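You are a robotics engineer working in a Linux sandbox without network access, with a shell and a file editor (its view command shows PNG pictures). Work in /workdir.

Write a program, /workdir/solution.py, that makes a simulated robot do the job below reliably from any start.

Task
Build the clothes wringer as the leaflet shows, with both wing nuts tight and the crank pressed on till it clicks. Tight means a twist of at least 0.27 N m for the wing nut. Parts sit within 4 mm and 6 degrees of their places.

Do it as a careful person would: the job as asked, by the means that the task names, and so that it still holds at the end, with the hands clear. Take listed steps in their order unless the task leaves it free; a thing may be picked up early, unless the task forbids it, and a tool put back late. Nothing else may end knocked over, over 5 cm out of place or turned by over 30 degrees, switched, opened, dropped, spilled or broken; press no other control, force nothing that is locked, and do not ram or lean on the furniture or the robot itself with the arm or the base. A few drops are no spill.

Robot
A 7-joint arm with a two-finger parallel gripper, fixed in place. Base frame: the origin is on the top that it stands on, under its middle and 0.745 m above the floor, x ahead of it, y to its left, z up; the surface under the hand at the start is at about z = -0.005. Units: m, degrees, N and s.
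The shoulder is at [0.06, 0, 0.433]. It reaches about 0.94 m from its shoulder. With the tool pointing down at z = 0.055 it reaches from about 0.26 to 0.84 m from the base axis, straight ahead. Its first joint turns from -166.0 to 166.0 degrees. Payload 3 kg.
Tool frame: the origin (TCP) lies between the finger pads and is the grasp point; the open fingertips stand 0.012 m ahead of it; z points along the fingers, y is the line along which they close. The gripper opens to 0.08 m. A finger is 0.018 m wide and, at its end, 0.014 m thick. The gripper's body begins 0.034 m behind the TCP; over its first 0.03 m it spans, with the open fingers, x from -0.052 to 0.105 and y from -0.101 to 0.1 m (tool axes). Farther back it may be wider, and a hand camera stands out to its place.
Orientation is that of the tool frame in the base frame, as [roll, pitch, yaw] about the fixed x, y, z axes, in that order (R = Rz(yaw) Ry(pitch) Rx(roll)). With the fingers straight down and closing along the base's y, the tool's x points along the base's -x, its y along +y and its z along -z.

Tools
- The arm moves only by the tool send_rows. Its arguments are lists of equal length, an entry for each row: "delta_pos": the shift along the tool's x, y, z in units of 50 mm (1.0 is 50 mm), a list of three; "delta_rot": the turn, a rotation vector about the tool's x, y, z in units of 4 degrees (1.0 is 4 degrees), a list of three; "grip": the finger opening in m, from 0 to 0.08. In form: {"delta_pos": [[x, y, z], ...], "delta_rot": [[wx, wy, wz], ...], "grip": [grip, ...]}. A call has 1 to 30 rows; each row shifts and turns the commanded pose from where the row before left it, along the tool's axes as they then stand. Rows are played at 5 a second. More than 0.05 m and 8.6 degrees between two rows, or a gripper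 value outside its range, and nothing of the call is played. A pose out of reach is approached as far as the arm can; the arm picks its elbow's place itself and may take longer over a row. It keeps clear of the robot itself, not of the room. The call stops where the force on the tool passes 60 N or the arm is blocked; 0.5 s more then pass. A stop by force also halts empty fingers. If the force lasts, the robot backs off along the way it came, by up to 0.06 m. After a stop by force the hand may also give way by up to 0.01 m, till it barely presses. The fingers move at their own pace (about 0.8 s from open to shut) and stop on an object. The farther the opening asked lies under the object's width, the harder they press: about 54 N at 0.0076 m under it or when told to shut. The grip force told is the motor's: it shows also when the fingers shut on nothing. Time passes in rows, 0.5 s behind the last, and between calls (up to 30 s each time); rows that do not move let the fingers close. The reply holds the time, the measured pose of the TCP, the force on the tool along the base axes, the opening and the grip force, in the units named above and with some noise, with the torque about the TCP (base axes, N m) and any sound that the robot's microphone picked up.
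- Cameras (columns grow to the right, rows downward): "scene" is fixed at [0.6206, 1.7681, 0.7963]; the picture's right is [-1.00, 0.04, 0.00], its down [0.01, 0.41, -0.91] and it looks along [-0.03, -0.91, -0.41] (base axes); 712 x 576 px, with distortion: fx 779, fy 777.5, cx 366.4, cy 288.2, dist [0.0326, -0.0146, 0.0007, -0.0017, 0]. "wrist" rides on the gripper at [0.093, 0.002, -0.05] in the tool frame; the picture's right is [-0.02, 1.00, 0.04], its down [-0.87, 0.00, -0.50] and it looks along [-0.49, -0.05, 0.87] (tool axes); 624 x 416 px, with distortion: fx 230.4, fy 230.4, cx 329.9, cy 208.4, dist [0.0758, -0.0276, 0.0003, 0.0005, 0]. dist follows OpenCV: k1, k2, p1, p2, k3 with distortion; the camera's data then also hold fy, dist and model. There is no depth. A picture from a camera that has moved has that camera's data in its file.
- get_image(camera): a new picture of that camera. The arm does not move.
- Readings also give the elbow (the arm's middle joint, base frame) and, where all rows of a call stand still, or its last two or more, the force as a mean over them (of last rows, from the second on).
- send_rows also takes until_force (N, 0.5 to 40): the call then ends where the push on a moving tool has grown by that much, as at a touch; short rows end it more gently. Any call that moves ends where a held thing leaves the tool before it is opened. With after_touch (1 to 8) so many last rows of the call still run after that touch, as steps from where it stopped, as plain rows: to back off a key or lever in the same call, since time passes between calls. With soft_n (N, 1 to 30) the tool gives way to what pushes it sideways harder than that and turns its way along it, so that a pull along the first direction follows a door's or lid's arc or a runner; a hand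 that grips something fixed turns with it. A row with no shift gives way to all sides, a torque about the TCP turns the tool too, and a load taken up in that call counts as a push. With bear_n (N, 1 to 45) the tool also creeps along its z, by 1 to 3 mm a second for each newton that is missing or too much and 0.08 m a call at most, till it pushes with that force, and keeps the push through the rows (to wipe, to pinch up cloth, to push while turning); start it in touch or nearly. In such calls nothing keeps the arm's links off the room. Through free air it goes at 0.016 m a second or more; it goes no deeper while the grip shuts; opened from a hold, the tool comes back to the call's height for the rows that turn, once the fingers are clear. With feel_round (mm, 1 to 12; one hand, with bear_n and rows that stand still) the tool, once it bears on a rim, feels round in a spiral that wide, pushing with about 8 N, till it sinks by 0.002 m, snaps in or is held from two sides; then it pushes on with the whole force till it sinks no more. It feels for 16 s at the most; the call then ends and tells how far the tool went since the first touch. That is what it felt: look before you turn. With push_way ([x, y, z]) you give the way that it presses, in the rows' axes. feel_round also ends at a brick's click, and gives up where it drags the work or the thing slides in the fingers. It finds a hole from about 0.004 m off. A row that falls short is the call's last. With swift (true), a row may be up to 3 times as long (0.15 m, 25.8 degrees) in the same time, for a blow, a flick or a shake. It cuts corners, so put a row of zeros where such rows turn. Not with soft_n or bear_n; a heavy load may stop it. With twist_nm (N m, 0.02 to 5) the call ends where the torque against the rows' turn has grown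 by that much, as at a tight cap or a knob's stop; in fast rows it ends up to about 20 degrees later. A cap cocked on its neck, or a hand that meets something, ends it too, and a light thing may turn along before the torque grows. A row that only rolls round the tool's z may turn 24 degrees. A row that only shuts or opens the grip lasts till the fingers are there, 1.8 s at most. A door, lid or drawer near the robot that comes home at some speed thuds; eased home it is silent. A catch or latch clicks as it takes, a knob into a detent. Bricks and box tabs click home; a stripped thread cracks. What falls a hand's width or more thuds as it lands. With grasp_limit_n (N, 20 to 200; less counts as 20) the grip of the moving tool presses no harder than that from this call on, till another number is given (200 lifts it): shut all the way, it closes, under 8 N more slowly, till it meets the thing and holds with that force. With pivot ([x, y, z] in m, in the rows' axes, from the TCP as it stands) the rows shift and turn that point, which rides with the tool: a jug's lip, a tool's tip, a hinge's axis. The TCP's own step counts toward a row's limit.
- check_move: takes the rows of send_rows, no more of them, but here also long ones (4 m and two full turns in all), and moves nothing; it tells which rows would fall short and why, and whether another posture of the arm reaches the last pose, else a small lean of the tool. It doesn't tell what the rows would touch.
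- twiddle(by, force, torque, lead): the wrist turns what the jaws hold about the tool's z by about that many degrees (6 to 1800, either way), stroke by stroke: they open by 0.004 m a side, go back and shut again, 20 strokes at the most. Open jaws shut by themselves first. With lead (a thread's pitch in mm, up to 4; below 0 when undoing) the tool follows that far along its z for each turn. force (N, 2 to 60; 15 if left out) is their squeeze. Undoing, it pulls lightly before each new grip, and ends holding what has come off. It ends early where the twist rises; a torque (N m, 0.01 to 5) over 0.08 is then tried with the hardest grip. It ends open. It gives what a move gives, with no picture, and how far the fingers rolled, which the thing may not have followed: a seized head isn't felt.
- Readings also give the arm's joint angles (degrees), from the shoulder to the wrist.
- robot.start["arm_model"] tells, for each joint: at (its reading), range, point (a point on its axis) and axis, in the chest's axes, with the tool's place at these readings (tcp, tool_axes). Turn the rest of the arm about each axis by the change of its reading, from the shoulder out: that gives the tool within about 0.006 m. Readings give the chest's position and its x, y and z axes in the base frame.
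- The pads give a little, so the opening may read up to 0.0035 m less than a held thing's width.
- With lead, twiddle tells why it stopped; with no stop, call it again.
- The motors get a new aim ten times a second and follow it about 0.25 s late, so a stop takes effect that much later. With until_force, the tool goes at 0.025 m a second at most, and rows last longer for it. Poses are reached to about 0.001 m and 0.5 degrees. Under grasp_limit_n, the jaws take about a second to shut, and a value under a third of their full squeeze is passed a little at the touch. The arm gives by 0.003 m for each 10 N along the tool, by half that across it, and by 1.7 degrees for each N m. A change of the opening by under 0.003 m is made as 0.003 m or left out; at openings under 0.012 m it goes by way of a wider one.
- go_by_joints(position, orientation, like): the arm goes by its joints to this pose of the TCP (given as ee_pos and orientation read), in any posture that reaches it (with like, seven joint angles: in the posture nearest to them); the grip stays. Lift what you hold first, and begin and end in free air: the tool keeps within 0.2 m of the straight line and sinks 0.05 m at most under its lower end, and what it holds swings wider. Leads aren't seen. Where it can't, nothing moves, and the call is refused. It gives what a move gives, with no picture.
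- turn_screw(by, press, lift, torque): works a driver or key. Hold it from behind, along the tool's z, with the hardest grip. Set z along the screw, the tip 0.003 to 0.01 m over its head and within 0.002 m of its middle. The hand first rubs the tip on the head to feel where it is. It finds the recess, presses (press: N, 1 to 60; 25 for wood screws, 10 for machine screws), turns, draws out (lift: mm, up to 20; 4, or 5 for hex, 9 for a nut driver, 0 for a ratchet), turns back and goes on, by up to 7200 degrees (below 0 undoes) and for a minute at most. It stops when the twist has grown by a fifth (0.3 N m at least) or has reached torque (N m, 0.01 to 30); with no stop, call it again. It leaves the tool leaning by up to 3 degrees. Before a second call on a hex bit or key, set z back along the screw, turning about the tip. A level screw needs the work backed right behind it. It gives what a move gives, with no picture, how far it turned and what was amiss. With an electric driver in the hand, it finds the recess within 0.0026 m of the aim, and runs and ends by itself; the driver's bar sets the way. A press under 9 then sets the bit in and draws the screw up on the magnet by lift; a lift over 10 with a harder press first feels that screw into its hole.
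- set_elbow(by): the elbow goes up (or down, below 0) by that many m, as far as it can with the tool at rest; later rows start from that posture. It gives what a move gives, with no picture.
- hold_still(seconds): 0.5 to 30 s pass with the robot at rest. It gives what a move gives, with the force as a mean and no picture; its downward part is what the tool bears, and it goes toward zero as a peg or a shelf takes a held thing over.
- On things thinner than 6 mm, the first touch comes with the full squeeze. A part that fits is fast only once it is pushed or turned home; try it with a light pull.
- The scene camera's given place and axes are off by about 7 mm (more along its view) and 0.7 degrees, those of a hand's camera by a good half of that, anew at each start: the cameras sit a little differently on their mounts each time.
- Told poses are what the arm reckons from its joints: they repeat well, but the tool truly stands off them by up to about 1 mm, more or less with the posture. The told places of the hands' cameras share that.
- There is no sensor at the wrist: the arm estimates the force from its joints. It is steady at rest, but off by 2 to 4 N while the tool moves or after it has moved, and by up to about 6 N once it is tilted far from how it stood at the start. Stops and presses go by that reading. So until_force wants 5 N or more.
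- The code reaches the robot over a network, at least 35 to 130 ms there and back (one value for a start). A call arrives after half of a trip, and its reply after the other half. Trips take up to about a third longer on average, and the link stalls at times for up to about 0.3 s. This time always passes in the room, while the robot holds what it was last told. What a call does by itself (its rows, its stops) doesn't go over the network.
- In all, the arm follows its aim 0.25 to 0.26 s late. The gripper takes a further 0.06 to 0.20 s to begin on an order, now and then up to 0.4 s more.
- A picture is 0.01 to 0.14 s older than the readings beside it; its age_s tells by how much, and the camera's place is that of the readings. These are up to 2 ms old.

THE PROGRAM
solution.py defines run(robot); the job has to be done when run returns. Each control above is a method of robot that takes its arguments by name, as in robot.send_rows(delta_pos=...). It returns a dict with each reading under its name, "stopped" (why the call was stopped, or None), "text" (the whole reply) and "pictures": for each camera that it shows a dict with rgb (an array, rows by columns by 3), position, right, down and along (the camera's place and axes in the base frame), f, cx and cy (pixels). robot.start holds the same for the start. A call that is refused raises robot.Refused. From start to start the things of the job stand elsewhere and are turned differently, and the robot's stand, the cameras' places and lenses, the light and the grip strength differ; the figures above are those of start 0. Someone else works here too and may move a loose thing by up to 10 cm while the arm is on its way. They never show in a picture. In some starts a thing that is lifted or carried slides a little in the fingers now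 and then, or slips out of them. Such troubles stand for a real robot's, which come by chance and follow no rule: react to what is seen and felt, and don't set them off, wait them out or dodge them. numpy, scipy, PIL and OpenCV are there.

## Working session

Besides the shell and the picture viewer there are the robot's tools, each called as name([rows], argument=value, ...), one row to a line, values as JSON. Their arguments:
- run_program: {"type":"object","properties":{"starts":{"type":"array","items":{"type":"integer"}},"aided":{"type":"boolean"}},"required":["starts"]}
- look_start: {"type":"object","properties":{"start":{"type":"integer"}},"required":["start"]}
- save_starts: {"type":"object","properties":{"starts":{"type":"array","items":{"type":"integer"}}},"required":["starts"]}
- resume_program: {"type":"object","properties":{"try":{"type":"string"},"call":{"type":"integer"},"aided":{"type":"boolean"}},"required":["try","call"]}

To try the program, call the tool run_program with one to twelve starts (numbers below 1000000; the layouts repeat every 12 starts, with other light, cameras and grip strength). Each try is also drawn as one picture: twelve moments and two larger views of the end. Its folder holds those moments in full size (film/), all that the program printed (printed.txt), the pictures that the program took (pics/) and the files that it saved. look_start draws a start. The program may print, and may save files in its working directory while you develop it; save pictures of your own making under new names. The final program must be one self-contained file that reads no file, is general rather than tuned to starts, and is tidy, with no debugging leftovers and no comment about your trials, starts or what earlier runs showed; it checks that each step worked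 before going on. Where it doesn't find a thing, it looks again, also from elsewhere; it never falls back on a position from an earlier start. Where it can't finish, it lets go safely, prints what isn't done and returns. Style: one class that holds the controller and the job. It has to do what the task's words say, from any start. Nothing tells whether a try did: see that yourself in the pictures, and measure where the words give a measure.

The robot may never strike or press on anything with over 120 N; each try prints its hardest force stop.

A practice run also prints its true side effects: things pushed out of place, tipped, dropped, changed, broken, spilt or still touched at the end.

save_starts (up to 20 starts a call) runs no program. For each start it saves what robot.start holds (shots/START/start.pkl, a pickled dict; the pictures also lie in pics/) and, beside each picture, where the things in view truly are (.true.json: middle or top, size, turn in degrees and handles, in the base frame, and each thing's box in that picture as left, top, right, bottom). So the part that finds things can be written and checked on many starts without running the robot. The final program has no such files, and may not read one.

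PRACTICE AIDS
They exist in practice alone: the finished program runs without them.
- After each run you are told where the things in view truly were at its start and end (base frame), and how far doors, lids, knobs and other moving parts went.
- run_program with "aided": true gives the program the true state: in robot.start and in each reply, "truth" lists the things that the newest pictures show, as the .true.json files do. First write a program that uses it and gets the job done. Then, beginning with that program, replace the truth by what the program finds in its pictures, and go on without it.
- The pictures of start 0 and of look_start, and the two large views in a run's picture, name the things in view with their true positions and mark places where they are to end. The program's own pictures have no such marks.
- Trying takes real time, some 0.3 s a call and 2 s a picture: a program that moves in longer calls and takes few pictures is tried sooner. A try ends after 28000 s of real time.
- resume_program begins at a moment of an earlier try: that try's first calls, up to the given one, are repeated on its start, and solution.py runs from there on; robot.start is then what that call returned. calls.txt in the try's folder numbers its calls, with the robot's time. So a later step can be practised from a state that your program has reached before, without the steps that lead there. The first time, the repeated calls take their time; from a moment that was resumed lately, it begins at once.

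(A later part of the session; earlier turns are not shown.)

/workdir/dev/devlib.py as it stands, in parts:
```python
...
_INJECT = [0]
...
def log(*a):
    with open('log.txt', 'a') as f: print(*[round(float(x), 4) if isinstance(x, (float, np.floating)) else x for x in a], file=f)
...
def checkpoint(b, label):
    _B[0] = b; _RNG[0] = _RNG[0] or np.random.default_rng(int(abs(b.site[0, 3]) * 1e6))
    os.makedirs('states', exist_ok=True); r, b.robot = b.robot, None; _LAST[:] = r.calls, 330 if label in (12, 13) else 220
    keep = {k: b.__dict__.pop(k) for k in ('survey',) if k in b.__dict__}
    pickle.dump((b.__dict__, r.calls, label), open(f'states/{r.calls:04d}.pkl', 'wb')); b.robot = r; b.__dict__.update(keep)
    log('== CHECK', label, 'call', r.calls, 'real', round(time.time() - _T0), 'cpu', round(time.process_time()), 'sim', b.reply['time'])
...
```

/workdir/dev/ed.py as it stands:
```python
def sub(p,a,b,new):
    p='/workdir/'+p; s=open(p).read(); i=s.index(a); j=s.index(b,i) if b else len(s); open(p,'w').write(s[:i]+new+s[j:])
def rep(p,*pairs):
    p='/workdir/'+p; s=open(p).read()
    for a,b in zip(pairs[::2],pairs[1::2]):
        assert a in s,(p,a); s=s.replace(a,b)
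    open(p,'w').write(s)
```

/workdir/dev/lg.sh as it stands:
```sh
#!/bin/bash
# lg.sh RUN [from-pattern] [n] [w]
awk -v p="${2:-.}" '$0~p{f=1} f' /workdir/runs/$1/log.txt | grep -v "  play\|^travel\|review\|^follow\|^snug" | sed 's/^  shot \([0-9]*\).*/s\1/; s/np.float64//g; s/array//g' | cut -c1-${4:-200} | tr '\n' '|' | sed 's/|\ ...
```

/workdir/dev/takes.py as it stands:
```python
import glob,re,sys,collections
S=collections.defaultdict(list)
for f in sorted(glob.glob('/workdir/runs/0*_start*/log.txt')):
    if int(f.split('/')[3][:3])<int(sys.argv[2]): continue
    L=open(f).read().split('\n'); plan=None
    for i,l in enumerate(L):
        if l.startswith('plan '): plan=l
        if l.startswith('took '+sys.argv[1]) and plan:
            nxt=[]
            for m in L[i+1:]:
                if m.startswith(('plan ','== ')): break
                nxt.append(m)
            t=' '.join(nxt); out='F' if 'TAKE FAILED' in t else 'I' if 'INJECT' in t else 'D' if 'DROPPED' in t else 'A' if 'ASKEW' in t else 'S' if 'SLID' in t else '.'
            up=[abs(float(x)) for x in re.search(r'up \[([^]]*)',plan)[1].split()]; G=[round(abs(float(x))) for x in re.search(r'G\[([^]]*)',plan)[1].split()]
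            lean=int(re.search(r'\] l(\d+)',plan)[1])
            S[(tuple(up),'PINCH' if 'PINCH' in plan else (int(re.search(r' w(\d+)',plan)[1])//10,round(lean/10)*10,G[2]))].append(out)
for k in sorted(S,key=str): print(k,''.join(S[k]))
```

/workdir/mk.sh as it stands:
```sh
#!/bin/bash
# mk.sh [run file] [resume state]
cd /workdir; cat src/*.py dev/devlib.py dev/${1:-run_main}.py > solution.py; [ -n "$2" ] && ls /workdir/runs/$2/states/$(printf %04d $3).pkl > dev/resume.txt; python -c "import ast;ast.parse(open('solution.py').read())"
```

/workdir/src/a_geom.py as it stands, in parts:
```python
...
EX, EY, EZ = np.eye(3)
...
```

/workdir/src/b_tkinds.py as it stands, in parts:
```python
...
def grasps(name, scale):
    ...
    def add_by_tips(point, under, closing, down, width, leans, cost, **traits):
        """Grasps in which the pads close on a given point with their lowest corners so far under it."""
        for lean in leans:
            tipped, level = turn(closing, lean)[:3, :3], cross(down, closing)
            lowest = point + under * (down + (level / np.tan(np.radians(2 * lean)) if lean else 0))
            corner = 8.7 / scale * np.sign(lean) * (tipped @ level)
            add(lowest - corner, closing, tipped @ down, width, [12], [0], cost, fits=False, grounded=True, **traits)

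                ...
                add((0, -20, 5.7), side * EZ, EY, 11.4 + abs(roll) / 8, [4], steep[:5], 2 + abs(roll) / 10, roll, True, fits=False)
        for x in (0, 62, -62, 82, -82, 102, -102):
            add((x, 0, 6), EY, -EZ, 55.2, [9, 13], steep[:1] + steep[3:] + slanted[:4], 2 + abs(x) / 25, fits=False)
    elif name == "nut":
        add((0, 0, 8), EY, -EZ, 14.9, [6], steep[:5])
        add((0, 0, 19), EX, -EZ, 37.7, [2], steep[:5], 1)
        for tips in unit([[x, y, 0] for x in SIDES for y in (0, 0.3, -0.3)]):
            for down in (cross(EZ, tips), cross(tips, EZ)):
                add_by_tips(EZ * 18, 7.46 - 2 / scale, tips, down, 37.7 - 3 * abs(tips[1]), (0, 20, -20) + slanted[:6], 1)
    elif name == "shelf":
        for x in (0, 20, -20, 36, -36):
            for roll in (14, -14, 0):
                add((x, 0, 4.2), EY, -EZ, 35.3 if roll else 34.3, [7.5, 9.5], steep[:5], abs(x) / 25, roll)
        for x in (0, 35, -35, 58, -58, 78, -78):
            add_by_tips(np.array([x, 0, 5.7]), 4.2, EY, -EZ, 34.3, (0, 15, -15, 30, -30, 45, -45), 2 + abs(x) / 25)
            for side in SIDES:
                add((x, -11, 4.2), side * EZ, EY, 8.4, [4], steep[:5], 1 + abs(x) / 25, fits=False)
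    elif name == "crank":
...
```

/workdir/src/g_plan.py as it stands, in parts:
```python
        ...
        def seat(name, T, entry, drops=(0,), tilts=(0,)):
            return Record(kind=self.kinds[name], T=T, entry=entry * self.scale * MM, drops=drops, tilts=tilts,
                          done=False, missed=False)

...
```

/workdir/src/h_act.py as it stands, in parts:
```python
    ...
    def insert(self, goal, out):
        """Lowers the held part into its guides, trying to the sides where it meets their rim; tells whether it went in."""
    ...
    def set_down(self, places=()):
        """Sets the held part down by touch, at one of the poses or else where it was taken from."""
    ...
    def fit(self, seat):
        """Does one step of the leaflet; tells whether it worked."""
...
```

```bash
cd /workdir && python - <<'E'
import sys; sys.path.insert(0,'dev')
from ed import *
rep('src/b_tkinds.py','''                add_by_tips(EZ * 18, 7.46 - 2 / scale, tips, down, 37.7 - 3 * abs(tips[1]), (0, 20, -20) + slanted[:6], 1)
''','''                add_by_tips(EZ * 18 + down * 4, 1.5, tips, down, 37.7 - 3 * abs(tips[1]), (0, 20, -20) + slanted[:6], 1)
''')
E
for k in bar crank spring block fork guide washer shelf pan; do echo "== $k"; python dev/takes.py $k 26 | grep -E "[FDA]" | grep -v "PINCH') [.SI]*$"; done
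```

```text
== bar
((0.0, 0.0, 1.0), 'PINCH') A
((0.0, 0.0, 1.0), (1, 0, 28)) ..D......
((0.0, 0.0, 1.0), (1, 0, 29)) ....D......
((0.0, 0.2, 1.0), 'PINCH') .I..AA.
((0.0, 0.3, 1.0), 'PINCH') I.D.A.D
((0.1, 0.0, 1.0), 'PINCH') A
((0.1, 0.0, 1.0), (1, 20, 28)) .D
== crank
((0.0, 1.0, 0.0), (1, 40, 56)) .D..
((0.3, 1.0, 0.0), (1, 0, 10)) DD..
== spring
((0.0, 0.0, 1.0), (1, 10, 18)) II....D.............
((1.0, 0.0, 0.0), (1, 40, 22)) D.
((1.0, 0.0, 0.1), (1, 40, 21)) F
((1.0, 0.0, 0.2), (1, 40, 21)) F
== block
((0.0, 0.0, 1.0), (2, 0, 17)) .D...S..I............DS.
((0.0, 0.0, 1.0), (2, 10, 17)) ..I....D...........
== fork
== guide
((0.0, 0.0, 1.0), (2, 20, 21)) ...S............SD.
((0.0, 0.0, 1.0), (2, 20, 22)) .F.
== washer
((0.0, 0.0, 1.0), 'PINCH') D.F.
((0.0, 0.0, 1.0), (2, 0, 10)) III......I........................SD....
((0.0, 0.0, 1.0), (2, 0, 12)) SSD..
((0.0, 0.0, 1.0), (2, 10, 10)) D...
((0.0, 0.0, 1.0), (2, 10, 9)) ..II.......F...D.....
((1.0, 0.0, 0.0), 'PINCH') .F.
((1.0, 0.1, 0.0), 'PINCH') A
== shelf
((0.0, 0.0, 1.0), (3, 10, 14)) ......D.D.D
((0.0, 0.4, 0.9), (3, 40, 12)) F
== pan
((0.0, 0.0, 1.0), (5, 0, 21)) I..D.
((0.0, 0.0, 1.0), (5, 10, 21)) .............DS
((0.1, 0.2, 1.0), (5, 10, 21)) FF
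```

```bash
cd /workdir && cat dev/run_drop.py
```

```text
_INJECT[0] = 0.3
def run(robot):
    b, label = restore(robot)
    try:
        if label is None:
            b.survey()
            log('missing', [p.kind.name for p in b.parts if p.T is None])
        for n, seat in enumerate(b.steps):
            if not seat.done:
                checkpoint(b, n)
                seat.done = b.fit(seat)
                if not seat.done: print('FAILED', n, seat.kind.name); break
        checkpoint(b, 18)
        b.withdraw()
    except Exception:
        log(traceback.format_exc()); print(traceback.format_exc()[-500:])
```

```bash
cd /workdir && python - <<'E'
import sys; sys.path.insert(0,'dev')
from ed import *
rep('dev/run_drop.py','''def run(robot):''','''WringerBuilder.tighten = lambda self, part: True
def run(robot):''','''                seat.done = b.fit(seat)
                if not seat.done: print('FAILED', n, seat.kind.name); break
''','''                try: seat.done = b.fit(seat)
                except RuntimeError:
                    log('FAILED cap'); b.held and b.set_down()
                if not seat.done:
                    print('FAILED', n, seat.kind.name); log('FAILED'); fails += 1
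                    if fails > 1 or n not in (0, 7, 8, 10, 11, 12, 13, 15, 16): break
''','''    try:
        if label''','''    fails = 0
    try:
        if label''')
rep('dev/devlib.py',"330 if label in (12, 13) else 220","330 if label in (12, 13) and not _INJECT[0] else 200")
E
./mk.sh run_drop
```

```text
(no output)
```

run_program(starts=[60,61,62,63,64,65,66,67,68,69,70,71], aided=true)

```text
start 60: the program ran to its end; ended at 1089 s after 560 calls; force stops 0; side effects: none; picture: runs/044_start60/film.png
truly, at the start (base frame, m): drip pan middle [0.707, 0.144, 0.015], turned 120.0 degrees; drive roller middle [0.678, -0.04, 0.027], turned -55.0 degrees; top roller middle [0.73, -0.097, 0.027], turned -55.0 degrees; top bar middle [0.868, -0.186, 0.017], turned 43.0 degrees; feed shelf middle [0.58, 0.323, 0.016], turned -60.0 degrees; bearing fork middle [0.291, 0.291, 0.035], turned -57.0 degrees; pressure block middle [0.3, 0.202, 0.007], turned 44.0 degrees; coil spring middle [0.249, 0.446, 0.005], turned 77.0 degrees; cloth guide middle [0.535, 0.442, 0.016], turned 93.0 degrees; steel washer middle [0.375, 0.459, 0.014], turned -73.0 degrees; bearing fork middle [0.237, 0.334, 0.035], turned -123.0 degrees; pressure block middle [0.353, 0.33, 0.017], turned 44.0 degrees; coil spring middle [0.303, 0.425, 0.015], turned -110.0 degrees; cloth guide middle [0.415, 0.338, 0.016], turned 105.0 degrees; steel washer middle [0.439, 0.496, 0.014], turned -51.0 degrees; wringer crank middle [0.538, 0.262, 0.014], turned -54.0 degrees
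truly, at the end (base frame, m): drip pan middle [0.519, 0.089, 0.026], turned 125.0 degrees; drive roller middle [0.514, 0.095, 0.064], turned 35.0 degrees; top roller middle [0.521, 0.087, 0.102], turned 35.0 degrees; top bar middle [0.519, 0.089, 0.159], turned 125.0 degrees; feed shelf middle [0.562, 0.118, 0.074], turned -55.0 degrees; bearing fork middle [0.46, 0.173, 0.077], turned -55.0 degrees; pressure block middle [0.578, 0.003, 0.12], turned 125.0 degrees; coil spring middle [0.459, 0.172, 0.133], turned 45.0 degrees; cloth guide middle [0.523, 0.173, 0.09], turned 66.0 degrees; steel washer middle [0.56, -0.008, 0.157], turned -162.0 degrees; bearing fork middle [0.578, 0.004, 0.077], turned 125.0 degrees; pressure block middle [0.46, 0.173, 0.12], turned -55.0 degrees; coil spring middle [0.579, 0.003, 0.133], turned 148.0 degrees; cloth guide middle [0.601, 0.064, 0.09], turned 78.0 degrees; steel washer middle [0.477, 0.186, 0.157], turned -132.0 degrees; wringer crank middle [0.431, 0.214, 0.046], turned 34.0 degrees

start 61: the program ran to its end; ended at 687 s after 350 calls; force stops 0; side effects: none; picture: runs/044_start61/film.png
truly, at the start (base frame, m): drip pan middle [0.791, 0.096, 0.017], turned 123.0 degrees; drive roller middle [0.809, -0.142, 0.029], turned -49.0 degrees; top roller middle [0.753, -0.093, 0.029], turned -49.0 degrees; top bar middle [0.884, -0.198, 0.028], turned -148.0 degrees; feed shelf middle [0.609, 0.25, 0.019], turned -68.0 degrees; bearing fork middle [0.351, 0.233, 0.036], turned -90.0 degrees; pressure block middle [0.437, 0.164, 0.019], turned 44.0 degrees; coil spring middle [0.346, 0.379, 0.008], turned 106.0 degrees; cloth guide middle [0.483, 0.279, 0.018], turned 167.0 degrees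; steel washer middle [0.41, 0.352, 0.016], turned 131.0 degrees; bearing fork middle [0.57, 0.385, 0.027], turned 77.0 degrees; pressure block middle [0.46, 0.231, 0.019], turned 0.0 degrees; coil spring middle [0.326, 0.418, 0.008], turned 64.0 degrees; cloth guide middle [0.636, 0.319, 0.007], turned 125.0 degrees; steel washer middle [0.461, 0.401, 0.016], turned -35.0 degrees; wringer crank middle [0.566, 0.184, 0.016], turned 18.0 degrees
truly, at the end (base frame, m): drip pan middle [0.583, 0.014, 0.028], turned -49.0 degrees; drive roller middle [0.58, 0.02, 0.064], turned -138.0 degrees; top roller middle [0.626, 0.012, 0.093], turned 23.0 degrees; top bar middle [0.884, -0.198, 0.028], turned -148.0 degrees; feed shelf middle [0.609, 0.25, 0.019], turned -68.0 degrees; bearing fork middle [0.652, -0.062, 0.077], turned -48.0 degrees; pressure block middle [0.437, 0.164, 0.019], turned 44.0 degrees; coil spring middle [0.346, 0.379, 0.008], turned 106.0 degrees; cloth guide middle [0.483, 0.279, 0.018], turned 167.0 degrees; steel washer middle [0.41, 0.352, 0.016], turned 131.0 degrees; bearing fork middle [0.519, 0.089, 0.077], turned 131.0 degrees; pressure block middle [0.46, 0.231, 0.019], turned 0.0 degrees; coil spring middle [0.326, 0.418, 0.008], turned 64.0 degrees; cloth guide middle [0.636, 0.319, 0.007], turned 125.0 degrees; steel washer middle [0.461, 0.401, 0.016], turned -35.0 degrees; wringer crank middle [0.566, 0.184, 0.016], turned 18.0 degrees
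FAILED 4 top roller

start 62: the program ran to its end; ended at 1493 s after 792 calls; force stops 0; side effects: none; picture: runs/044_start62/film.png
truly, at the start (base frame, m): drip pan middle [0.697, 0.041, 0.012], turned -57.0 degrees; drive roller middle [0.723, -0.204, 0.024], turned -57.0 degrees; top roller middle [0.673, -0.144, 0.024], turned -57.0 degrees; top bar middle [0.782, -0.349, 0.012], turned 33.0 degrees; feed shelf middle [0.583, 0.218, 0.013], turned -57.0 degrees; bearing fork middle [0.453, 0.283, 0.032], turned 17.0 degrees; pressure block middle [0.392, 0.217, 0.014], turned 90.0 degrees; coil spring middle [0.342, 0.333, 0.012], turned -67.0 degrees; cloth guide middle [0.44, 0.184, 0.013], turned -38.0 degrees; steel washer middle [0.383, 0.368, 0.01], turned -39.0 degrees; bearing fork middle [0.214, 0.216, 0.003], turned 49.0 degrees; pressure block middle [0.308, 0.199, 0.014], turned 63.0 degrees; coil spring middle [0.283, 0.316, 0.012], turned -168.0 degrees; cloth guide middle [0.532, 0.359, 0.013], turned -2.0 degrees; steel washer middle [0.45, 0.412, 0.01], turned 147.0 degrees; wringer crank middle [0.633, 0.269, 0.006], turned 114.0 degrees
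truly, at the end (base frame, m): drip pan middle [0.517, -0.009, 0.023], turned -57.0 degrees; drive roller middle [0.513, -0.003, 0.061], turned 32.0 degrees; top roller middle [0.517, -0.01, 0.099], turned 32.0 degrees; top bar middle [0.516, -0.009, 0.157], turned 123.0 degrees; feed shelf middle [0.561, 0.02, 0.071], turned -57.0 degrees; bearing fork middle [0.461, 0.079, 0.074], turned 123.0 degrees; pressure block middle [0.46, 0.079, 0.117], turned 123.0 degrees; coil spring middle [0.46, 0.08, 0.131], turned -80.0 degrees; cloth guide middle [0.536, 0.012, 0.082], turned 30.0 degrees; steel washer middle [0.555, -0.107, 0.155], turned -125.0 degrees; bearing fork middle [0.573, -0.097, 0.074], turned 123.0 degrees; pressure block middle [0.573, -0.096, 0.117], turned 123.0 degrees; cloth guide middle [0.525, 0.077, 0.087], turned -68.0 degrees; steel washer middle [0.477, 0.09, 0.155], turned -125.0 degrees; wringer crank middle [0.435, 0.121, 0.043], turned -143.0 degrees; wing nut middle [0.478, 0.091, 0.175], turned -58.0 degrees
FAILED 16 guide

start 63: the program ran to its end; ended at 1585 s after 787 calls; force stops 0; side effects: none; picture: runs/044_start63/film.png
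truly, at the start (base frame, m): drip pan middle [0.624, 0.22, 0.011], turned -44.0 degrees; drive roller middle [0.71, -0.005, 0.024], turned 137.0 degrees; top roller middle [0.647, 0.04, 0.024], turned 137.0 degrees; top bar middle [0.867, -0.046, 0.015], turned -123.0 degrees; feed shelf middle [0.469, 0.383, 0.013], turned -32.0 degrees; bearing fork middle [0.328, 0.325, 0.031], turned 83.0 degrees; pressure block middle [0.227, 0.255, 0.013], turned 176.0 degrees; coil spring middle [0.179, 0.47, 0.001], turned -172.0 degrees; cloth guide middle [0.151, 0.297, 0.012], turned -6.0 degrees; steel washer middle [0.24, 0.461, 0.01], turned -51.0 degrees; bearing fork middle [0.303, 0.265, 0.031], turned -58.0 degrees; pressure block middle [0.368, 0.376, 0.013], turned 48.0 degrees; coil spring middle [0.131, 0.454, 0.001], turned 1.0 degrees; cloth guide middle [0.166, 0.341, 0.012], turned 123.0 degrees; steel washer middle [0.296, 0.52, 0.01], turned -59.0 degrees; wringer crank middle [0.464, 0.293, 0.01], turned 54.0 degrees
truly, at the end (base frame, m): drip pan middle [0.462, 0.133, 0.023], turned -43.0 degrees; drive roller middle [0.455, 0.139, 0.06], turned 47.0 degrees; top roller middle [0.461, 0.132, 0.098], turned 47.0 degrees; top bar middle [0.461, 0.133, 0.156], turned -42.0 degrees; feed shelf middle [0.497, 0.171, 0.07], turned 137.0 degrees; bearing fork middle [0.385, 0.203, 0.074], turned 137.0 degrees; pressure block middle [0.538, 0.062, 0.117], turned 137.0 degrees; coil spring middle [0.385, 0.203, 0.13], turned 141.0 degrees; cloth guide middle [0.447, 0.218, 0.086], turned -16.0 degrees; steel washer middle [0.524, 0.046, 0.155], turned -146.0 degrees; bearing fork middle [0.538, 0.062, 0.074], turned 137.0 degrees; pressure block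 middle [0.385, 0.203, 0.117], turned -43.0 degrees; coil spring middle [0.539, 0.063, 0.13], turned -28.0 degrees; cloth guide middle [0.547, 0.126, 0.086], turned 70.0 degrees; steel washer middle [0.398, 0.219, 0.155], turned -88.0 degrees; wringer crank middle [0.348, 0.238, 0.042], turned -132.0 degrees
FAILED 13 nut

start 64: the program ran to its end; ended at 1029 s after 534 calls; force stops 0; side effects: none; picture: runs/044_start64/film.png
truly, at the start (base frame, m): drip pan middle [0.624, 0.358, 0.011], turned -34.0 degrees; drive roller middle [0.744, 0.156, 0.024], turned -35.0 degrees; top roller middle [0.673, 0.193, 0.024], turned -35.0 degrees; top bar middle [0.866, 0.082, 0.017], turned 63.0 degrees; feed shelf middle [0.424, 0.504, 0.013], turned 148.0 degrees; bearing fork middle [0.19, 0.342, 0.032], turned -45.0 degrees; pressure block middle [0.313, 0.453, 0.013], turned 85.0 degrees; coil spring middle [0.125, 0.531, 0.001], turned 87.0 degrees; cloth guide middle [0.328, 0.509, 0.012], turned 125.0 degrees; steel washer middle [0.203, 0.573, 0.01], turned 146.0 degrees; bearing fork middle [0.201, 0.417, 0.032], turned 38.0 degrees; pressure block middle [0.374, 0.608, 0.013], turned -74.0 degrees; coil spring middle [0.174, 0.527, 0.011], turned -114.0 degrees; cloth guide middle [0.241, 0.392, 0.012], turned 71.0 degrees; steel washer middle [0.249, 0.642, 0.01], turned 143.0 degrees; wringer crank middle [0.388, 0.459, 0.034], turned 145.0 degrees
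truly, at the end (base frame, m): drip pan middle [0.471, 0.261, 0.023], turned -35.0 degrees; drive roller middle [0.465, 0.266, 0.062], turned 55.0 degrees; top roller middle [0.472, 0.261, 0.101], turned 55.0 degrees; top bar middle [0.471, 0.261, 0.16], turned -35.0 degrees; feed shelf middle [0.503, 0.306, 0.072], turned 145.0 degrees; bearing fork middle [0.559, 0.199, 0.076], turned -35.0 degrees; pressure block middle [0.56, 0.2, 0.12], turned -35.0 degrees; cloth guide middle [0.56, 0.267, 0.089], turned 112.0 degrees; steel washer middle [0.546, 0.182, 0.159], turned -126.0 degrees; bearing fork middle [0.383, 0.322, 0.076], turned 145.0 degrees; pressure block middle [0.383, 0.322, 0.12], turned 145.0 degrees; coil spring middle [0.383, 0.322, 0.134], turned -57.0 degrees; cloth guide middle [0.446, 0.346, 0.089], turned 55.0 degrees; steel washer middle [0.396, 0.341, 0.159], turned 42.0 degrees; wringer crank middle [0.342, 0.352, 0.043], turned 54.0 degrees; wing nut middle [0.547, 0.182, 0.18], turned -35.0 degrees

start 65: the program ran to its end; ended at 1255 s after 631 calls; force stops 0; side effects: none; picture: runs/044_start65/film.png
truly, at the start (base frame, m): drip pan middle [0.746, 0.127, 0.016], turned -56.0 degrees; drive roller middle [0.789, -0.122, 0.028], turned -52.0 degrees; top roller middle [0.734, -0.067, 0.028], turned 128.0 degrees; top bar middle [0.805, -0.209, 0.027], turned 47.0 degrees; feed shelf middle [0.618, 0.288, 0.017], turned 144.0 degrees; bearing fork middle [0.496, 0.283, 0.035], turned 16.0 degrees; pressure block middle [0.405, 0.2, 0.018], turned 76.0 degrees; coil spring middle [0.305, 0.45, 0.007], turned 22.0 degrees; cloth guide middle [0.498, 0.374, 0.017], turned 35.0 degrees; steel washer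 middle [0.418, 0.404, 0.015], turned 114.0 degrees; bearing fork middle [0.417, 0.319, 0.035], turned -66.0 degrees; pressure block middle [0.576, 0.386, 0.018], turned 170.0 degrees; coil spring middle [0.333, 0.408, 0.007], turned -94.0 degrees; cloth guide middle [0.332, 0.23, 0.017], turned 146.0 degrees; steel washer middle [0.474, 0.453, 0.015], turned -47.0 degrees; wringer crank middle [0.595, 0.225, 0.015], turned 151.0 degrees
truly, at the end (base frame, m): drip pan middle [0.571, 0.049, 0.027], turned 128.0 degrees; drive roller middle [0.567, 0.054, 0.064], turned 38.0 degrees; top roller middle [0.571, 0.048, 0.101], turned 38.0 degrees; top bar middle [0.571, 0.049, 0.157], turned 128.0 degrees; feed shelf middle [0.611, 0.08, 0.074], turned 128.0 degrees; bearing fork middle [0.508, 0.128, 0.077], turned 128.0 degrees; pressure block middle [0.634, -0.031, 0.119], turned -52.0 degrees; coil spring middle [0.509, 0.129, 0.132], turned -6.0 degrees; cloth guide middle [0.652, 0.029, 0.089], turned 12.0 degrees; steel washer middle [0.617, -0.043, 0.156], turned -68.0 degrees; bearing fork middle [0.634, -0.031, 0.077], turned -52.0 degrees; pressure block middle [0.508, 0.128, 0.119], turned 128.0 degrees; coil spring middle [0.635, -0.031, 0.132], turned -159.0 degrees; cloth guide middle [0.571, 0.133, 0.089], turned 156.0 degrees; steel washer middle [0.524, 0.141, 0.156], turned 34.0 degrees; wringer crank middle [0.479, 0.167, 0.046], turned 36.0 degrees

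start 66: the program ran to its end; ended at 623 s after 307 calls; force stops 0; side effects: none; picture: runs/044_start66/film.png
truly, at the start (base frame, m): drip pan middle [0.614, 0.277, 0.019], turned -30.0 degrees; drive roller middle [0.741, 0.07, 0.032], turned -33.0 degrees; top roller middle [0.671, 0.105, 0.032], turned -33.0 degrees; top bar middle [0.821, -0.039, 0.029], turned -105.0 degrees; feed shelf middle [0.421, 0.393, 0.021], turned -32.0 degrees; bearing fork middle [0.272, 0.286, 0.039], turned 98.0 degrees; pressure block middle [0.33, 0.555, 0.016], turned -180.0 degrees; coil spring middle [0.127, 0.451, 0.009], turned 1.0 degrees; cloth guide middle [0.205, 0.344, 0.02], turned 125.0 degrees; steel washer middle [0.203, 0.466, 0.018], turned -11.0 degrees; bearing fork middle [0.3, 0.332, 0.039], turned 71.0 degrees; pressure block middle [0.204, 0.238, 0.021], turned -110.0 degrees; coil spring middle [0.067, 0.343, 0.009], turned 157.0 degrees; cloth guide middle [0.29, 0.478, 0.02], turned 31.0 degrees; steel washer middle [0.241, 0.529, 0.018], turned 147.0 degrees; wringer crank middle [0.181, 0.547, 0.013], turned -173.0 degrees
truly, at the end (base frame, m): drip pan middle [0.467, 0.168, 0.031], turned -33.0 degrees; drive roller middle [0.485, 0.177, 0.095], turned 43.0 degrees; top roller middle [0.671, 0.105, 0.032], turned -33.0 degrees; top bar middle [0.821, -0.039, 0.029], turned -105.0 degrees; feed shelf middle [0.421, 0.393, 0.021], turned -32.0 degrees; bearing fork middle [0.383, 0.225, 0.082], turned 146.0 degrees; pressure block middle [0.33, 0.555, 0.016], turned -180.0 degrees; coil spring middle [0.127, 0.451, 0.009], turned 1.0 degrees; cloth guide middle [0.205, 0.344, 0.02], turned 125.0 degrees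; steel washer middle [0.203, 0.466, 0.018], turned -11.0 degrees; bearing fork middle [0.558, 0.109, 0.082], turned -33.0 degrees; pressure block middle [0.204, 0.238, 0.021], turned -110.0 degrees; coil spring middle [0.067, 0.343, 0.009], turned 157.0 degrees; cloth guide middle [0.29, 0.478, 0.02], turned 31.0 degrees; steel washer middle [0.241, 0.529, 0.018], turned 147.0 degrees; wringer crank middle [0.181, 0.547, 0.013], turned -173.0 degrees
FAILED 3 drive roller

start 67: the program ran to its end; ended at 1151 s after 590 calls; force stops 0; side effects: none; picture: runs/044_start67/film.png
truly, at the start (base frame, m): drip pan middle [0.501, -0.464, 0.017], turned -94.0 degrees; drive roller middle [0.365, -0.639, 0.029], turned 81.0 degrees; top roller middle [0.368, -0.564, 0.029], turned 81.0 degrees; top bar middle [0.279, -0.807, 0.018], turned 40.0 degrees; feed shelf middle [0.526, -0.255, 0.019], turned -98.0 degrees; bearing fork middle [0.251, -0.085, 0.01], turned -68.0 degrees; pressure block middle [0.438, -0.126, 0.019], turned 131.0 degrees; coil spring middle [0.399, 0.035, 0.008], turned -90.0 degrees; cloth guide middle [0.295, -0.139, 0.018], turned 64.0 degrees; steel washer middle [0.491, -0.02, 0.016], turned -113.0 degrees; bearing fork middle [0.33, -0.135, 0.037], turned 111.0 degrees; pressure block middle [0.43, -0.051, 0.019], turned -6.0 degrees; coil spring middle [0.479, 0.057, 0.008], turned -19.0 degrees; cloth guide middle [0.373, 0.013, 0.018], turned -91.0 degrees; steel washer middle [0.562, -0.031, 0.016], turned 75.0 degrees; wringer crank middle [0.604, -0.244, 0.012], turned 80.0 degrees
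truly, at the end (base frame, m): drip pan middle [0.345, -0.369, 0.028], turned 80.0 degrees; drive roller middle [0.345, -0.36, 0.065], turned -9.0 degrees; top roller middle [0.343, -0.369, 0.101], turned -9.0 degrees; top bar middle [0.344, -0.368, 0.156], turned -99.0 degrees; feed shelf middle [0.394, -0.376, 0.074], turned -99.0 degrees; bearing fork middle [0.328, -0.466, 0.077], turned -99.0 degrees; pressure block middle [0.36, -0.269, 0.119], turned 81.0 degrees; cloth guide middle [0.384, -0.44, 0.089], turned 22.0 degrees; steel washer middle [0.309, -0.463, 0.155], turned 157.0 degrees; bearing fork middle [0.36, -0.269, 0.077], turned 81.0 degrees; pressure block middle [0.328, -0.466, 0.119], turned 81.0 degrees; coil spring middle [0.36, -0.27, 0.132], turned -32.0 degrees; cloth guide middle [0.404, -0.312, 0.089], turned -104.0 degrees; steel washer middle [0.38, -0.273, 0.155], turned 49.0 degrees; wringer crank middle [0.368, -0.222, 0.047], turned -10.0 degrees; wing nut middle [0.308, -0.463, 0.173], turned -99.0 degrees

start 68: the program ran to its end; ended at 1098 s after 582 calls; force stops 0; side effects: none; picture: runs/044_start68/film.png
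truly, at the start (base frame, m): drip pan middle [0.71, 0.178, 0.014], turned 134.0 degrees; drive roller middle [0.755, -0.067, 0.026], turned 130.0 degrees; top roller middle [0.699, -0.015, 0.026], turned 130.0 degrees; top bar middle [0.901, -0.091, 0.022], turned 25.0 degrees; feed shelf middle [0.587, 0.323, 0.015], turned 129.0 degrees; bearing fork middle [0.284, 0.328, 0.033], turned -8.0 degrees; pressure block middle [0.322, 0.22, 0.015], turned -176.0 degrees; coil spring middle [0.327, 0.418, 0.014], turned -29.0 degrees; cloth guide middle [0.567, 0.42, 0.005], turned 69.0 degrees; steel washer middle [0.364, 0.445, 0.012], turned 130.0 degrees; bearing fork middle [0.383, 0.259, 0.033], turned 106.0 degrees; pressure block middle [0.444, 0.339, 0.015], turned 156.0 degrees; coil spring middle [0.266, 0.469, 0.004], turned 166.0 degrees; cloth guide middle [0.432, 0.444, 0.015], turned -35.0 degrees; steel washer middle [0.417, 0.493, 0.012], turned -40.0 degrees; wringer crank middle [0.506, 0.298, 0.035], turned 130.0 degrees
truly, at the end (base frame, m): drip pan middle [0.533, 0.097, 0.025], turned 129.0 degrees; drive roller middle [0.527, 0.103, 0.061], turned 40.0 degrees; top roller middle [0.534, 0.097, 0.098], turned -140.0 degrees; top bar middle [0.532, 0.097, 0.154], turned 130.0 degrees; feed shelf middle [0.572, 0.13, 0.071], turned 130.0 degrees; bearing fork middle [0.468, 0.175, 0.074], turned 130.0 degrees; pressure block middle [0.597, 0.02, 0.116], turned 130.0 degrees; coil spring middle [0.597, 0.02, 0.129], turned -39.0 degrees; cloth guide middle [0.614, 0.08, 0.087], turned 98.0 degrees; steel washer middle [0.581, 0.007, 0.153], turned -130.0 degrees; bearing fork middle [0.598, 0.019, 0.074], turned -50.0 degrees; pressure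 block middle [0.468, 0.174, 0.116], turned 130.0 degrees; coil spring middle [0.468, 0.175, 0.129], turned 135.0 degrees; cloth guide middle [0.53, 0.181, 0.087], turned -41.0 degrees; steel washer middle [0.483, 0.188, 0.153], turned 64.0 degrees; wringer crank middle [0.437, 0.212, 0.044], turned -139.0 degrees

start 69: the program ran to its end; ended at 1345 s after 672 calls; force stops 0; side effects: none; picture: runs/044_start69/film.png
truly, at the start (base frame, m): drip pan middle [0.636, 0.405, 0.02], turned -33.0 degrees; drive roller middle [0.759, 0.176, 0.033], turned -33.0 degrees; top roller middle [0.686, 0.211, 0.033], turned 147.0 degrees; top bar middle [0.877, 0.068, 0.024], turned -69.0 degrees; feed shelf middle [0.446, 0.498, 0.022], turned -36.0 degrees; bearing fork middle [0.279, 0.471, 0.04], turned 154.0 degrees; pressure block middle [0.335, 0.427, 0.022], turned -93.0 degrees; coil spring middle [0.151, 0.484, 0.02], turned 63.0 degrees; cloth guide middle [0.355, 0.654, 0.011], turned 150.0 degrees; steel washer middle [0.214, 0.558, 0.019], turned -37.0 degrees; bearing fork middle [0.121, 0.403, 0.04], turned -83.0 degrees; pressure block middle [0.227, 0.365, 0.022], turned -29.0 degrees; coil spring middle [0.163, 0.513, 0.02], turned -41.0 degrees; cloth guide middle [0.293, 0.365, 0.021], turned -175.0 degrees; steel washer middle [0.248, 0.624, 0.019], turned 169.0 degrees; wringer crank middle [0.398, 0.459, 0.042], turned 147.0 degrees
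truly, at the end (base frame, m): drip pan middle [0.487, 0.268, 0.032], turned 147.0 degrees; drive roller middle [0.48, 0.272, 0.07], turned 57.0 degrees; top roller middle [0.488, 0.268, 0.108], turned 57.0 degrees; top bar middle [0.487, 0.268, 0.166], turned 148.0 degrees; feed shelf middle [0.516, 0.313, 0.08], turned -33.0 degrees; bearing fork middle [0.399, 0.325, 0.083], turned -33.0 degrees; pressure block middle [0.399, 0.324, 0.127], turned -33.0 degrees; coil spring middle [0.577, 0.212, 0.14], turned -102.0 degrees; cloth guide middle [0.573, 0.277, 0.096], turned 50.0 degrees; steel washer middle [0.41, 0.343, 0.165], turned -37.0 degrees; bearing fork middle [0.576, 0.211, 0.083], turned -33.0 degrees; pressure block middle [0.576, 0.211, 0.127], turned -32.0 degrees; coil spring middle [0.399, 0.325, 0.14], turned -85.0 degrees; cloth guide middle [0.459, 0.35, 0.096], turned 145.0 degrees; steel washer middle [0.565, 0.194, 0.165], turned -143.0 degrees; wringer crank middle [0.356, 0.352, 0.051], turned 57.0 degrees

start 70: the program ran to its end; ended at 1790 s after 1016 calls; force stops 0; side effects: none; picture: runs/044_start70/film.png
truly, at the start (base frame, m): drip pan middle [0.685, 0.152, 0.014], turned -45.0 degrees; drive roller middle [0.748, -0.07, 0.026], turned -47.0 degrees; top roller middle [0.69, -0.021, 0.026], turned -47.0 degrees; top bar middle [0.834, -0.201, 0.019], turned 167.0 degrees; feed shelf middle [0.54, 0.324, 0.015], turned -47.0 degrees; bearing fork middle [0.465, 0.44, 0.033], turned 76.0 degrees; pressure block middle [0.37, 0.404, 0.015], turned -70.0 degrees; coil spring middle [0.148, 0.377, 0.004], turned 17.0 degrees; cloth guide middle [0.423, 0.387, 0.014], turned 53.0 degrees; steel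 washer middle [0.324, 0.424, 0.012], turned -56.0 degrees; bearing fork middle [0.211, 0.285, 0.033], turned -50.0 degrees; pressure block middle [0.316, 0.301, 0.015], turned -151.0 degrees; coil spring middle [0.243, 0.468, 0.004], turned -148.0 degrees; cloth guide middle [0.402, 0.321, 0.014], turned 97.0 degrees; steel washer middle [0.38, 0.473, 0.012], turned 153.0 degrees; wringer crank middle [0.487, 0.253, 0.012], turned 60.0 degrees
truly, at the end (base frame, m): drip pan middle [0.628, 0.149, 0.014], turned -48.0 degrees; drive roller middle [0.51, 0.091, 0.062], turned 43.0 degrees; top roller middle [0.516, 0.083, 0.099], turned 43.0 degrees; top bar middle [0.516, 0.083, 0.155], turned -47.0 degrees; feed shelf middle [0.554, 0.118, 0.072], turned -47.0 degrees; bearing fork middle [0.447, 0.158, 0.075], turned -47.0 degrees; pressure block middle [0.447, 0.159, 0.117], turned 132.0 degrees; coil spring middle [0.586, 0.008, 0.13], turned -14.0 degrees; cloth guide middle [0.51, 0.168, 0.087], turned 18.0 degrees; steel washer middle [0.57, -0.006, 0.154], turned -149.0 degrees; bearing fork middle [0.585, 0.008, 0.075], turned -47.0 degrees; pressure block middle [0.585, 0.008, 0.117], turned 133.0 degrees; coil spring middle [0.448, 0.158, 0.13], turned -179.0 degrees; cloth guide middle [0.63, 0.08, 0.013], turned 41.0 degrees; steel washer middle [0.462, 0.173, 0.154], turned -115.0 degrees; wringer crank middle [0.433, 0.437, 0.012], turned -90.0 degrees
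FAILED 0 pan
FAILED 16 guide

start 71: the program ran to its end; ended at 755 s after 342 calls; force stops 0; side effects: none; picture: runs/044_start71/film.png
truly, at the start (base frame, m): drip pan middle [0.691, 0.351, 0.017], turned -18.0 degrees; drive roller middle [0.796, 0.12, 0.029], turned -35.0 degrees; top roller middle [0.728, 0.155, 0.029], turned -35.0 degrees; top bar middle [0.887, 0.004, 0.022], turned -134.0 degrees; feed shelf middle [0.504, 0.447, 0.019], turned -40.0 degrees; bearing fork middle [0.322, 0.477, 0.037], turned 162.0 degrees; pressure block middle [0.2, 0.31, 0.013], turned -89.0 degrees; coil spring middle [0.223, 0.502, 0.008], turned 10.0 degrees; cloth guide middle [0.337, 0.313, 0.018], turned 137.0 degrees; steel washer middle [0.285, 0.513, 0.016], turned 156.0 degrees; bearing fork middle [0.358, 0.402, 0.037], turned -73.0 degrees; pressure block middle [0.45, 0.576, 0.01], turned -88.0 degrees; coil spring middle [0.187, 0.523, 0.008], turned -81.0 degrees; cloth guide middle [0.388, 0.449, 0.018], turned 70.0 degrees; steel washer middle [0.324, 0.577, 0.016], turned 151.0 degrees; wringer crank middle [0.556, 0.485, 0.014], turned -28.0 degrees
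truly, at the end (base frame, m): drip pan middle [0.537, 0.219, 0.028], turned 145.0 degrees; drive roller middle [0.528, 0.225, 0.065], turned 55.0 degrees; top roller middle [0.537, 0.22, 0.102], turned 55.0 degrees; top bar middle [0.887, 0.004, 0.022], turned -134.0 degrees; feed shelf middle [0.504, 0.447, 0.019], turned -40.0 degrees; bearing fork middle [0.453, 0.278, 0.078], turned -35.0 degrees; pressure block middle [0.143, 0.304, 0.01], turned -105.0 degrees; coil spring middle [0.223, 0.502, 0.008], turned 10.0 degrees; cloth guide middle [0.337, 0.313, 0.018], turned 137.0 degrees; steel washer middle [0.285, 0.513, 0.016], turned 156.0 degrees; bearing fork middle [0.621, 0.161, 0.078], turned -35.0 degrees; pressure block middle [0.453, 0.278, 0.12], turned 144.0 degrees; coil spring middle [0.187, 0.523, 0.008], turned -81.0 degrees; cloth guide middle [0.388, 0.449, 0.018], turned 70.0 degrees; steel washer middle [0.324, 0.577, 0.016], turned 151.0 degrees; wringer crank middle [0.556, 0.485, 0.014], turned -28.0 degrees
FAILED 6 block
```

```bash
cd /workdir; cat runs/044_start*/log.txt | grep -c INJECT; for a in "61 4" "66 3" "62 16" "63 13" "70 0" "70 16" "71 6"; do set -- $a; echo "#### $a"; bash dev/lg.sh 044_start$1 "CHECK $2 " 13 130 | sed 's/|s[0-9]*\(|s[0-9]*\)*\(|s[0-9]*\)/..\2/'; done
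```

```text
39
#### 61 4
== CHECK 4 call 148 real 874 cpu 106 sim 333.9
plan top roller moves 1 cost 5.7 at [-190.6  -54.9   22.5] up [-1.  -0.2  0. ] l13 h271 > l13 h1 drop 0 w37 G[-3.   0.  -0.4] ..|s45
inspect top roller 0.82 (0.57, 0.91, 0.0) moved [-0.3 -0.1 -0.3] 0.3 TRUE[0.3 1.  0.7] tilt 90
took top roller width 37.1 36.5 [-0.4 -0.1  0.3] 33.7
INJECT [-46, -24, 219]
DROPPED top roller 0.0 0.0365..|s49
SEEK top roller 4 []..|s61
SEEK top roller 12 []
NO PLAN top roller..|s73
SEEK top roller 12 []
NO PLAN top roller..|s86
SEEK top roller 13 []
NO PLAN top roller..|s98
#### 66 3
== CHECK 3 call 116 real 805 cpu 104 sim 271.1
plan drive roller moves 1 cost 6.0 at [-279.2  -58.1   22.8] up [-1.  0.  0.] l0 h270 > l10 h0 drop 0 w39 G[-3.   0.  26.6] ..|s36
inspect drive roller 0.7 (0.42, 0.77, 0.03) moved [ 0.5 -0.1  0.2] 0.3 TRUE[ 0.8 -1.2  0.5] tilt 90
took drive roller width 39.2 38.2 [-0.4 -0.1  0.6] 48.2
INJECT [16, -16, 265]
DROPPED drive roller 0.0 0.0382..|s40
SEEK drive roller 4 []|s41
seen drive roller 1 [0.23, 0.26, 0.26] [1.3 1.3 0.2] 1.2 merit 0.16 seat TRUE[ 17.5  16.2 -25.7] tilt 118..|s43
seen drive roller 3 [0.17, 0.2, 0.2] [ 2.3 -0.6 39.2] 1.4 merit 0.14 seat TRUE[ 17.5  16.2 -25.7] tilt 118
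NOT SEATED
LOST drive roller..|s47
SEEK drive roller 4 []..|s60
SEEK drive roller 13 []
#### 62 16
== CHECK 16 call 561 real 1883 cpu 183 sim 1107.2..|s153
SEEK guide 13 []
NO PLAN guide..|s166
SEEK guide 13 []
NO PLAN guide..|s179
SEEK guide 13 []
NO PLAN guide..|s192
SEEK guide 13 []
NO PLAN guide..|s205
SEEK guide 13 []
NO PLAN guide..|s218
SEEK guide 13 []
NO PLAN guide
#### 63 13
== CHECK 13 call 380 real 1441 cpu 160 sim 749.3..|s97
EXAMINE nut 3
inspect nut 0.76 (0.53, 0.88, 0.0) moved [ 0.4  0.2 -0.2] 0.8 
plan nut moves 1 cost 2.6 at [ 266.5 -237.6   -2.5] up [ 0.  -1.   0.2] l0 h88 > l0 h43 drop 0 w36 G[-0.9 -6.1  5.2] PINCH..|s99
inspect nut 0.72 (0.52, 0.87, 0.04) moved [0. 0. 0.] 0.0 
took nut width 35.9 34.9 [ 0.3 -0.3 -0.2] 29.6
INJECT [112, -207, 108]
DROPPED nut 0.0 0.0349..|s103
SEEK nut 4 [((0.57), ([ 115.9, -171.7,   10.9]))]..|s106
EXAMINE nut 3
inspect nut 0.61 (0.48, 0.54, 0.01) moved [ 0.3 -0.2  0.4] 3.2 
plan nut moves 1 cost 9.8 at [ 115.6 -171.7   11.3] up [ 0.6 -0.8  0.1] l20 h283 > l20 h283 drop 0 w24 G[ 6.5 -9.7 11.3] PINCH..|s108
inspect nut 0.68 (0.53, 0.6, 0.03) moved [ 1.2  0.7 -4.3] 21.3 ..|s111
#### 70 0
== CHECK 0 call 28 real 516 cpu 91 sim 46.6
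plan pan moves 1 cost 6.5 at [ -63.8 -169.3   -0.8] up [-0. -0.  1.] l9 h183 > l8 h180 drop 0 w53 G[24.7  0.  21.3] ..|s16
inspect pan 0.93 (0.7, 0.92, 0.04) moved [1.1 1.8 0.1] 2.9 TRUE[-0.1 -0.6 -0.6] tilt 0
took pan width 53.0 52.3 [0.3 0.2 0.5] 31.0
INJECT [-47, -60, 176]
DROPPED pan 0.0 0.0523..|s20
SEEK pan 4 [((0.91), ([ -27.2, -126.6,   20.1]))]..|s23
EXAMINE pan 3
inspect pan 0.92 (0.71, 0.84, 0.0) moved [-0.2 -0.1 -0.1] 0.3 TRUE[-0.4  0.4 -0.6] tilt 180
plan shelf moves 1 cost 5.4 at [ 161.1 -180.2    7.9] up [ 0. -0.  1.] l0 h0 > l0 h0 drop 0 w34 G[ 0.   0.  11.7] ..|s25
inspect shelf 1.05 (0.83, 0.96, 0.06) moved [ 0.2 -0.3 -0.6] 0.5 TRUE[-0.9  0.2  0.2] tilt 0
took shelf width 33.9 33.2 [-0.1  0.   0.3] 31.0|s26
hold shelf 0.3 [-0.2 -0.  -0.1] [ 0.  -0.1  0.1] [0.66, 0.7] TRUE[-1.1 -0.4  0.3] tilt 0 TRUE[-0.9 -0.4  0.4] tilt 0..|s29
#### 70 16
== CHECK 16 call 893 real 2457 cpu 203 sim 1569.4..|s231
EXAMINE guide 3
inspect guide 0.75 (0.59, 0.64, 0.0) moved [-0.4 -0.5 -0.1] 1.0 TRUE[-0.9  0.   0.5] tilt 90
NO PLAN guide
DRAG guide None
LOST guide..|s235
SEEK guide 4 [((0.6), ([-91.2, -81.3,   9.8]))]..|s238
EXAMINE guide 3
inspect guide 0.76 (0.61, 0.63, 0.0) moved [-0.4 -0.   0. ] 0.4 TRUE[-0.8  0.2  0.5] tilt 90
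NO PLAN guide
DRAG guide None
LOST guide..|s242
SEEK guide 4 [((0.45), ([-91.1, -81.4,   9.8]))]..|s245
#### 71 6
== CHECK 6 call 199 real 1002 cpu 116 sim 399.3..|s56
EXAMINE block 3
inspect block 0.48 (0.29, 0.59, 0.01) moved [-0.5  0.1 -0.8] 1.4 TRUE[-43.1 -37.8   3.3] tilt 0
LOST block
NO PLAN block..|s60
SEEK block 4 [((0.64), ([371.8, 155.8,  -9.6]))]
plan block moves 1 cost 11.3 at [371.8 155.8  -9.6] up [ 0. -0.  1.] l31 h20 > l31 h270 drop 8 w23 G[  0.  -15.   15.8] |s61
SHORT ["out of reach, approached as far as the arm can: row 15 (row 15: the arm would meet the robot's body; short by 0.004 m and 
SHORT ["out of reach, approached as far as the arm can: row 2 (row 2: the arm would meet the robot's body; short by 0.003 m and 0.
inspect block 0.69 (0.53, 0.61, 0.0) moved [-0.6 -0.2 -0.2] 0.4 TRUE[ 0.6  0.3 -1.2] tilt 0
plan block moves 1 cost 11.3 at [372.1 156.3  -9.8] up [-0. -0.  1.] l31 h200 > l31 h270 drop 8 w23 G[  0.  -15.   15.8] |s62
SHORT ["out of reach, approached as far as the arm can: row 18 (row 18: the arm would meet the robot's body; short by 0.004 m and 
SHORT ["out of reach, approached as far as the arm can: row 2 (row 2: the arm would meet the robot's body; short by 0.003 m and 0.
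```

```bash
cd /workdir && bash dev/lg.sh 044_start71 "CHECK 6 " 400 130 | grep "^plan\|NO PLAN\|DRAG\|LOST" | cut -c1-120 | head -30; awk '/CHECK 6 /{f=1} f' runs/044_start71/log.txt | grep -m3 -B2 SHORT | cut -c1-250
```

```text
LOST block
NO PLAN block|s57|s58|s59|s60
plan block moves 1 cost 11.3 at [371.8 155.8  -9.6] up [ 0. -0.  1.] l31 h20 > l31 h270 drop 8 w23 G[  0.  -15.   15.8] 
plan block moves 1 cost 11.3 at [372.1 156.3  -9.8] up [-0. -0.  1.] l31 h200 > l31 h270 drop 8 w23 G[  0.  -15.   15.8]
plan block moves 1 cost 12.3 at [371.2 155.6  -9.8] up [0. 0. 1.] l38 h20 > l38 h270 drop 16 w23 G[ 0.  -4.9 15.2] |s63
plan block moves 1 cost 12.2 at [372.  156.3  -9.8] up [-0. -0.  1.] l38 h200 > l38 h270 drop 16 w23 G[ 0.  -4.9 15.2] |
plan block moves 1 cost 12.7 at [371.  155.8  -9.8] up [-0. -0.  1.] l31 h200 > l31 h270 drop 14 w23 G[ 0.   6.8 15.8] |
plan block moves 1 cost 12.8 at [371.2 155.3  -9.8] up [ 0. -0.  1.] l31 h20 > l31 h270 drop 14 w23 G[ 0.   6.8 15.8] |s
plan block moves 1 cost 13.5 at [372.  156.2  -9.8] up [0. 0. 1.] l16 h20 > l16 h270 drop 12 w23 G[ 0.  -2.2 16.6] |s67
plan block moves 1 cost 13.6 at [371.6 156.2  -9.8] up [-0.  0.  1.] l8 h200 > l8 h270 drop 10 w23 G[  0.  -12.   16.8] 
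plan block moves 1 cost 13.9 at [371.6 156.2  -9.8] up [ 0. -0.  1.] l24 h20 > l24 h90 drop 8 w23 G[ 0.  14.1 16.2] |s68
plan block moves 1 cost 14.1 at [371.7 156.3  -9.8] up [-0.  0.  1.] l8 h200 > l8 h270 drop 12 w23 G[ 0.  -1.1 16.8] 
plan block moves 1 cost 14.7 at [371.7 156.3  -9.8] up [ 0. -0.  1.] l24 h20 > l24 h90 drop 14 w23 G[ 0.   3.3 16.2] |s6
plan block moves 1 cost 15.3 at [371.5 155.9  -9.8] up [-0.  0.  1.] l24 h200 > l24 h90 drop 8 w23 G[ 0.  14.1 16.2] 
plan block moves 1 cost 15.4 at [371.5 155.9  -9.8] up [-0.  0.  1.] l8 h200 > l8 h270 drop 18 w23 G[ 0.   9.8 16.8] |s7
plan block moves 1 cost 15.4 at [370.9 155.2  -9.8] up [ 0. -0.  1.] l8 h20 > l8 h270 drop 18 w23 G[ 0.   9.8 16.8] |s71
plan block moves 1 cost 15.5 at [372.3 156.   -9.8] up [-0. -0.  1.] l24 h20 > l24 h90 drop 14 w23 G[ 0.  -7.6 16.2] |s7
plan block moves 1 cost 16.1 at [371.8 156.4  -9.8] up [-0.  0.  1.] l24 h200 > l24 h90 drop 14 w23 G[ 0.   3.3 16.2] 
plan block moves 1 cost 16.3 at [371.8 156.4  -9.8] up [-0.  0.  1.] l31 h200 > l31 h270 drop 8 w23 G[  0.  -15.   15.8]
plan block moves 1 cost 16.8 at [371.  155.6  -9.8] up [-0. -0.  1.] l24 h200 > l24 h90 drop 14 w23 G[ 0.  -7.6 16.2] 
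plan block moves 1 cost 17.3 at [371.  155.6  -9.8] up [0. 0. 1.] l38 h20 > l38 h270 drop 16 w23 G[ 0.  -4.9 15.2] |s74
plan block moves 1 cost 13.6 at [372.2 156.3  -9.8] up [0. 0. 1.] l8 h20 > l8 h270 drop 10 w23 G[  0.  -12.   16.8] |s75
plan block moves 1 cost 16.4 at [372.1 156.3  -9.8] up [-0. -0.  1.] l31 h20 > l31 h270 drop 8 w23 G[  0.  -15.   15.8] 
plan block moves 1 cost 17.7 at [371.9 156.3  -9.8] up [-0.  0.  1.] l31 h200 > l31 h270 drop 14 w23 G[ 0.   6.8 15.8] |
plan block moves 1 cost 17.1 at [370.2 155.3  -9.9] up [0.  0.1 1. ] l38 h20 > l31 h270 drop 14 w23 G[ 0.   6.8 15.8] |s
  play 4  at [385.5 161.3 104.9] err [ 0.1 -0.5 -0.2] 0.13 [-0.7, 1.1, -0.2] open 0.0358 q [102.0, 19.0, -17.0, 156.0, -66.0, 27.0, -14.0] 
  play 18 {'until_force': 10} at [386.3 160.7  56.9] err [-0.1 -0.1 11.6] 0.21 [0.0, 1.7, -0.1] open 0.0358 q [104.0, 30.0, -19.0, 151.0, -72.0, 22.0, -6.0] 
SHORT ["out of reach, approached as far as the arm can: row 15 (row 15: the arm would meet the robot's body; short by 0.004 m and 0.0 degrees)"]
  play 6 {'until_force': 10} at [386.3 160.6  57. ] err [-0.2  0.5 11.9] 0.09 [0.0, 1.7, -0.1] open 0.0358 q [104.0, 30.0, -19.0, 151.0, -72.0, 22.0, -6.0] 
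SHORT ["out of reach, approached as far as the arm can: row 2 (row 2: the arm would meet the robot's body; short by 0.003 m and 0.0 degrees)"]
--
  play 3  at [357.6 151.8 124.4] err [ 0.  -0.6 -0.5] 0.27 [-0.1, -0.6, -1.1] open 0.0358 q [8.0, 22.0, 52.0, 161.0, 41.0, 19.0, 33.0] 
  play 23 {'until_force': 10} at [357.8 151.3  64. ] err [ 0.1 -0.8 18.6] 0.53 [0.0, 0.6, -0.3] open 0.0358 q [15.0, 37.0, 41.0, 156.0, 36.0, 8.0, 31.0] 
SHORT ["out of reach, approached as far as the arm can: row 18 (row 18: the arm would meet the robot's body; short by 0.004 m and 0.0 degrees)"]
```

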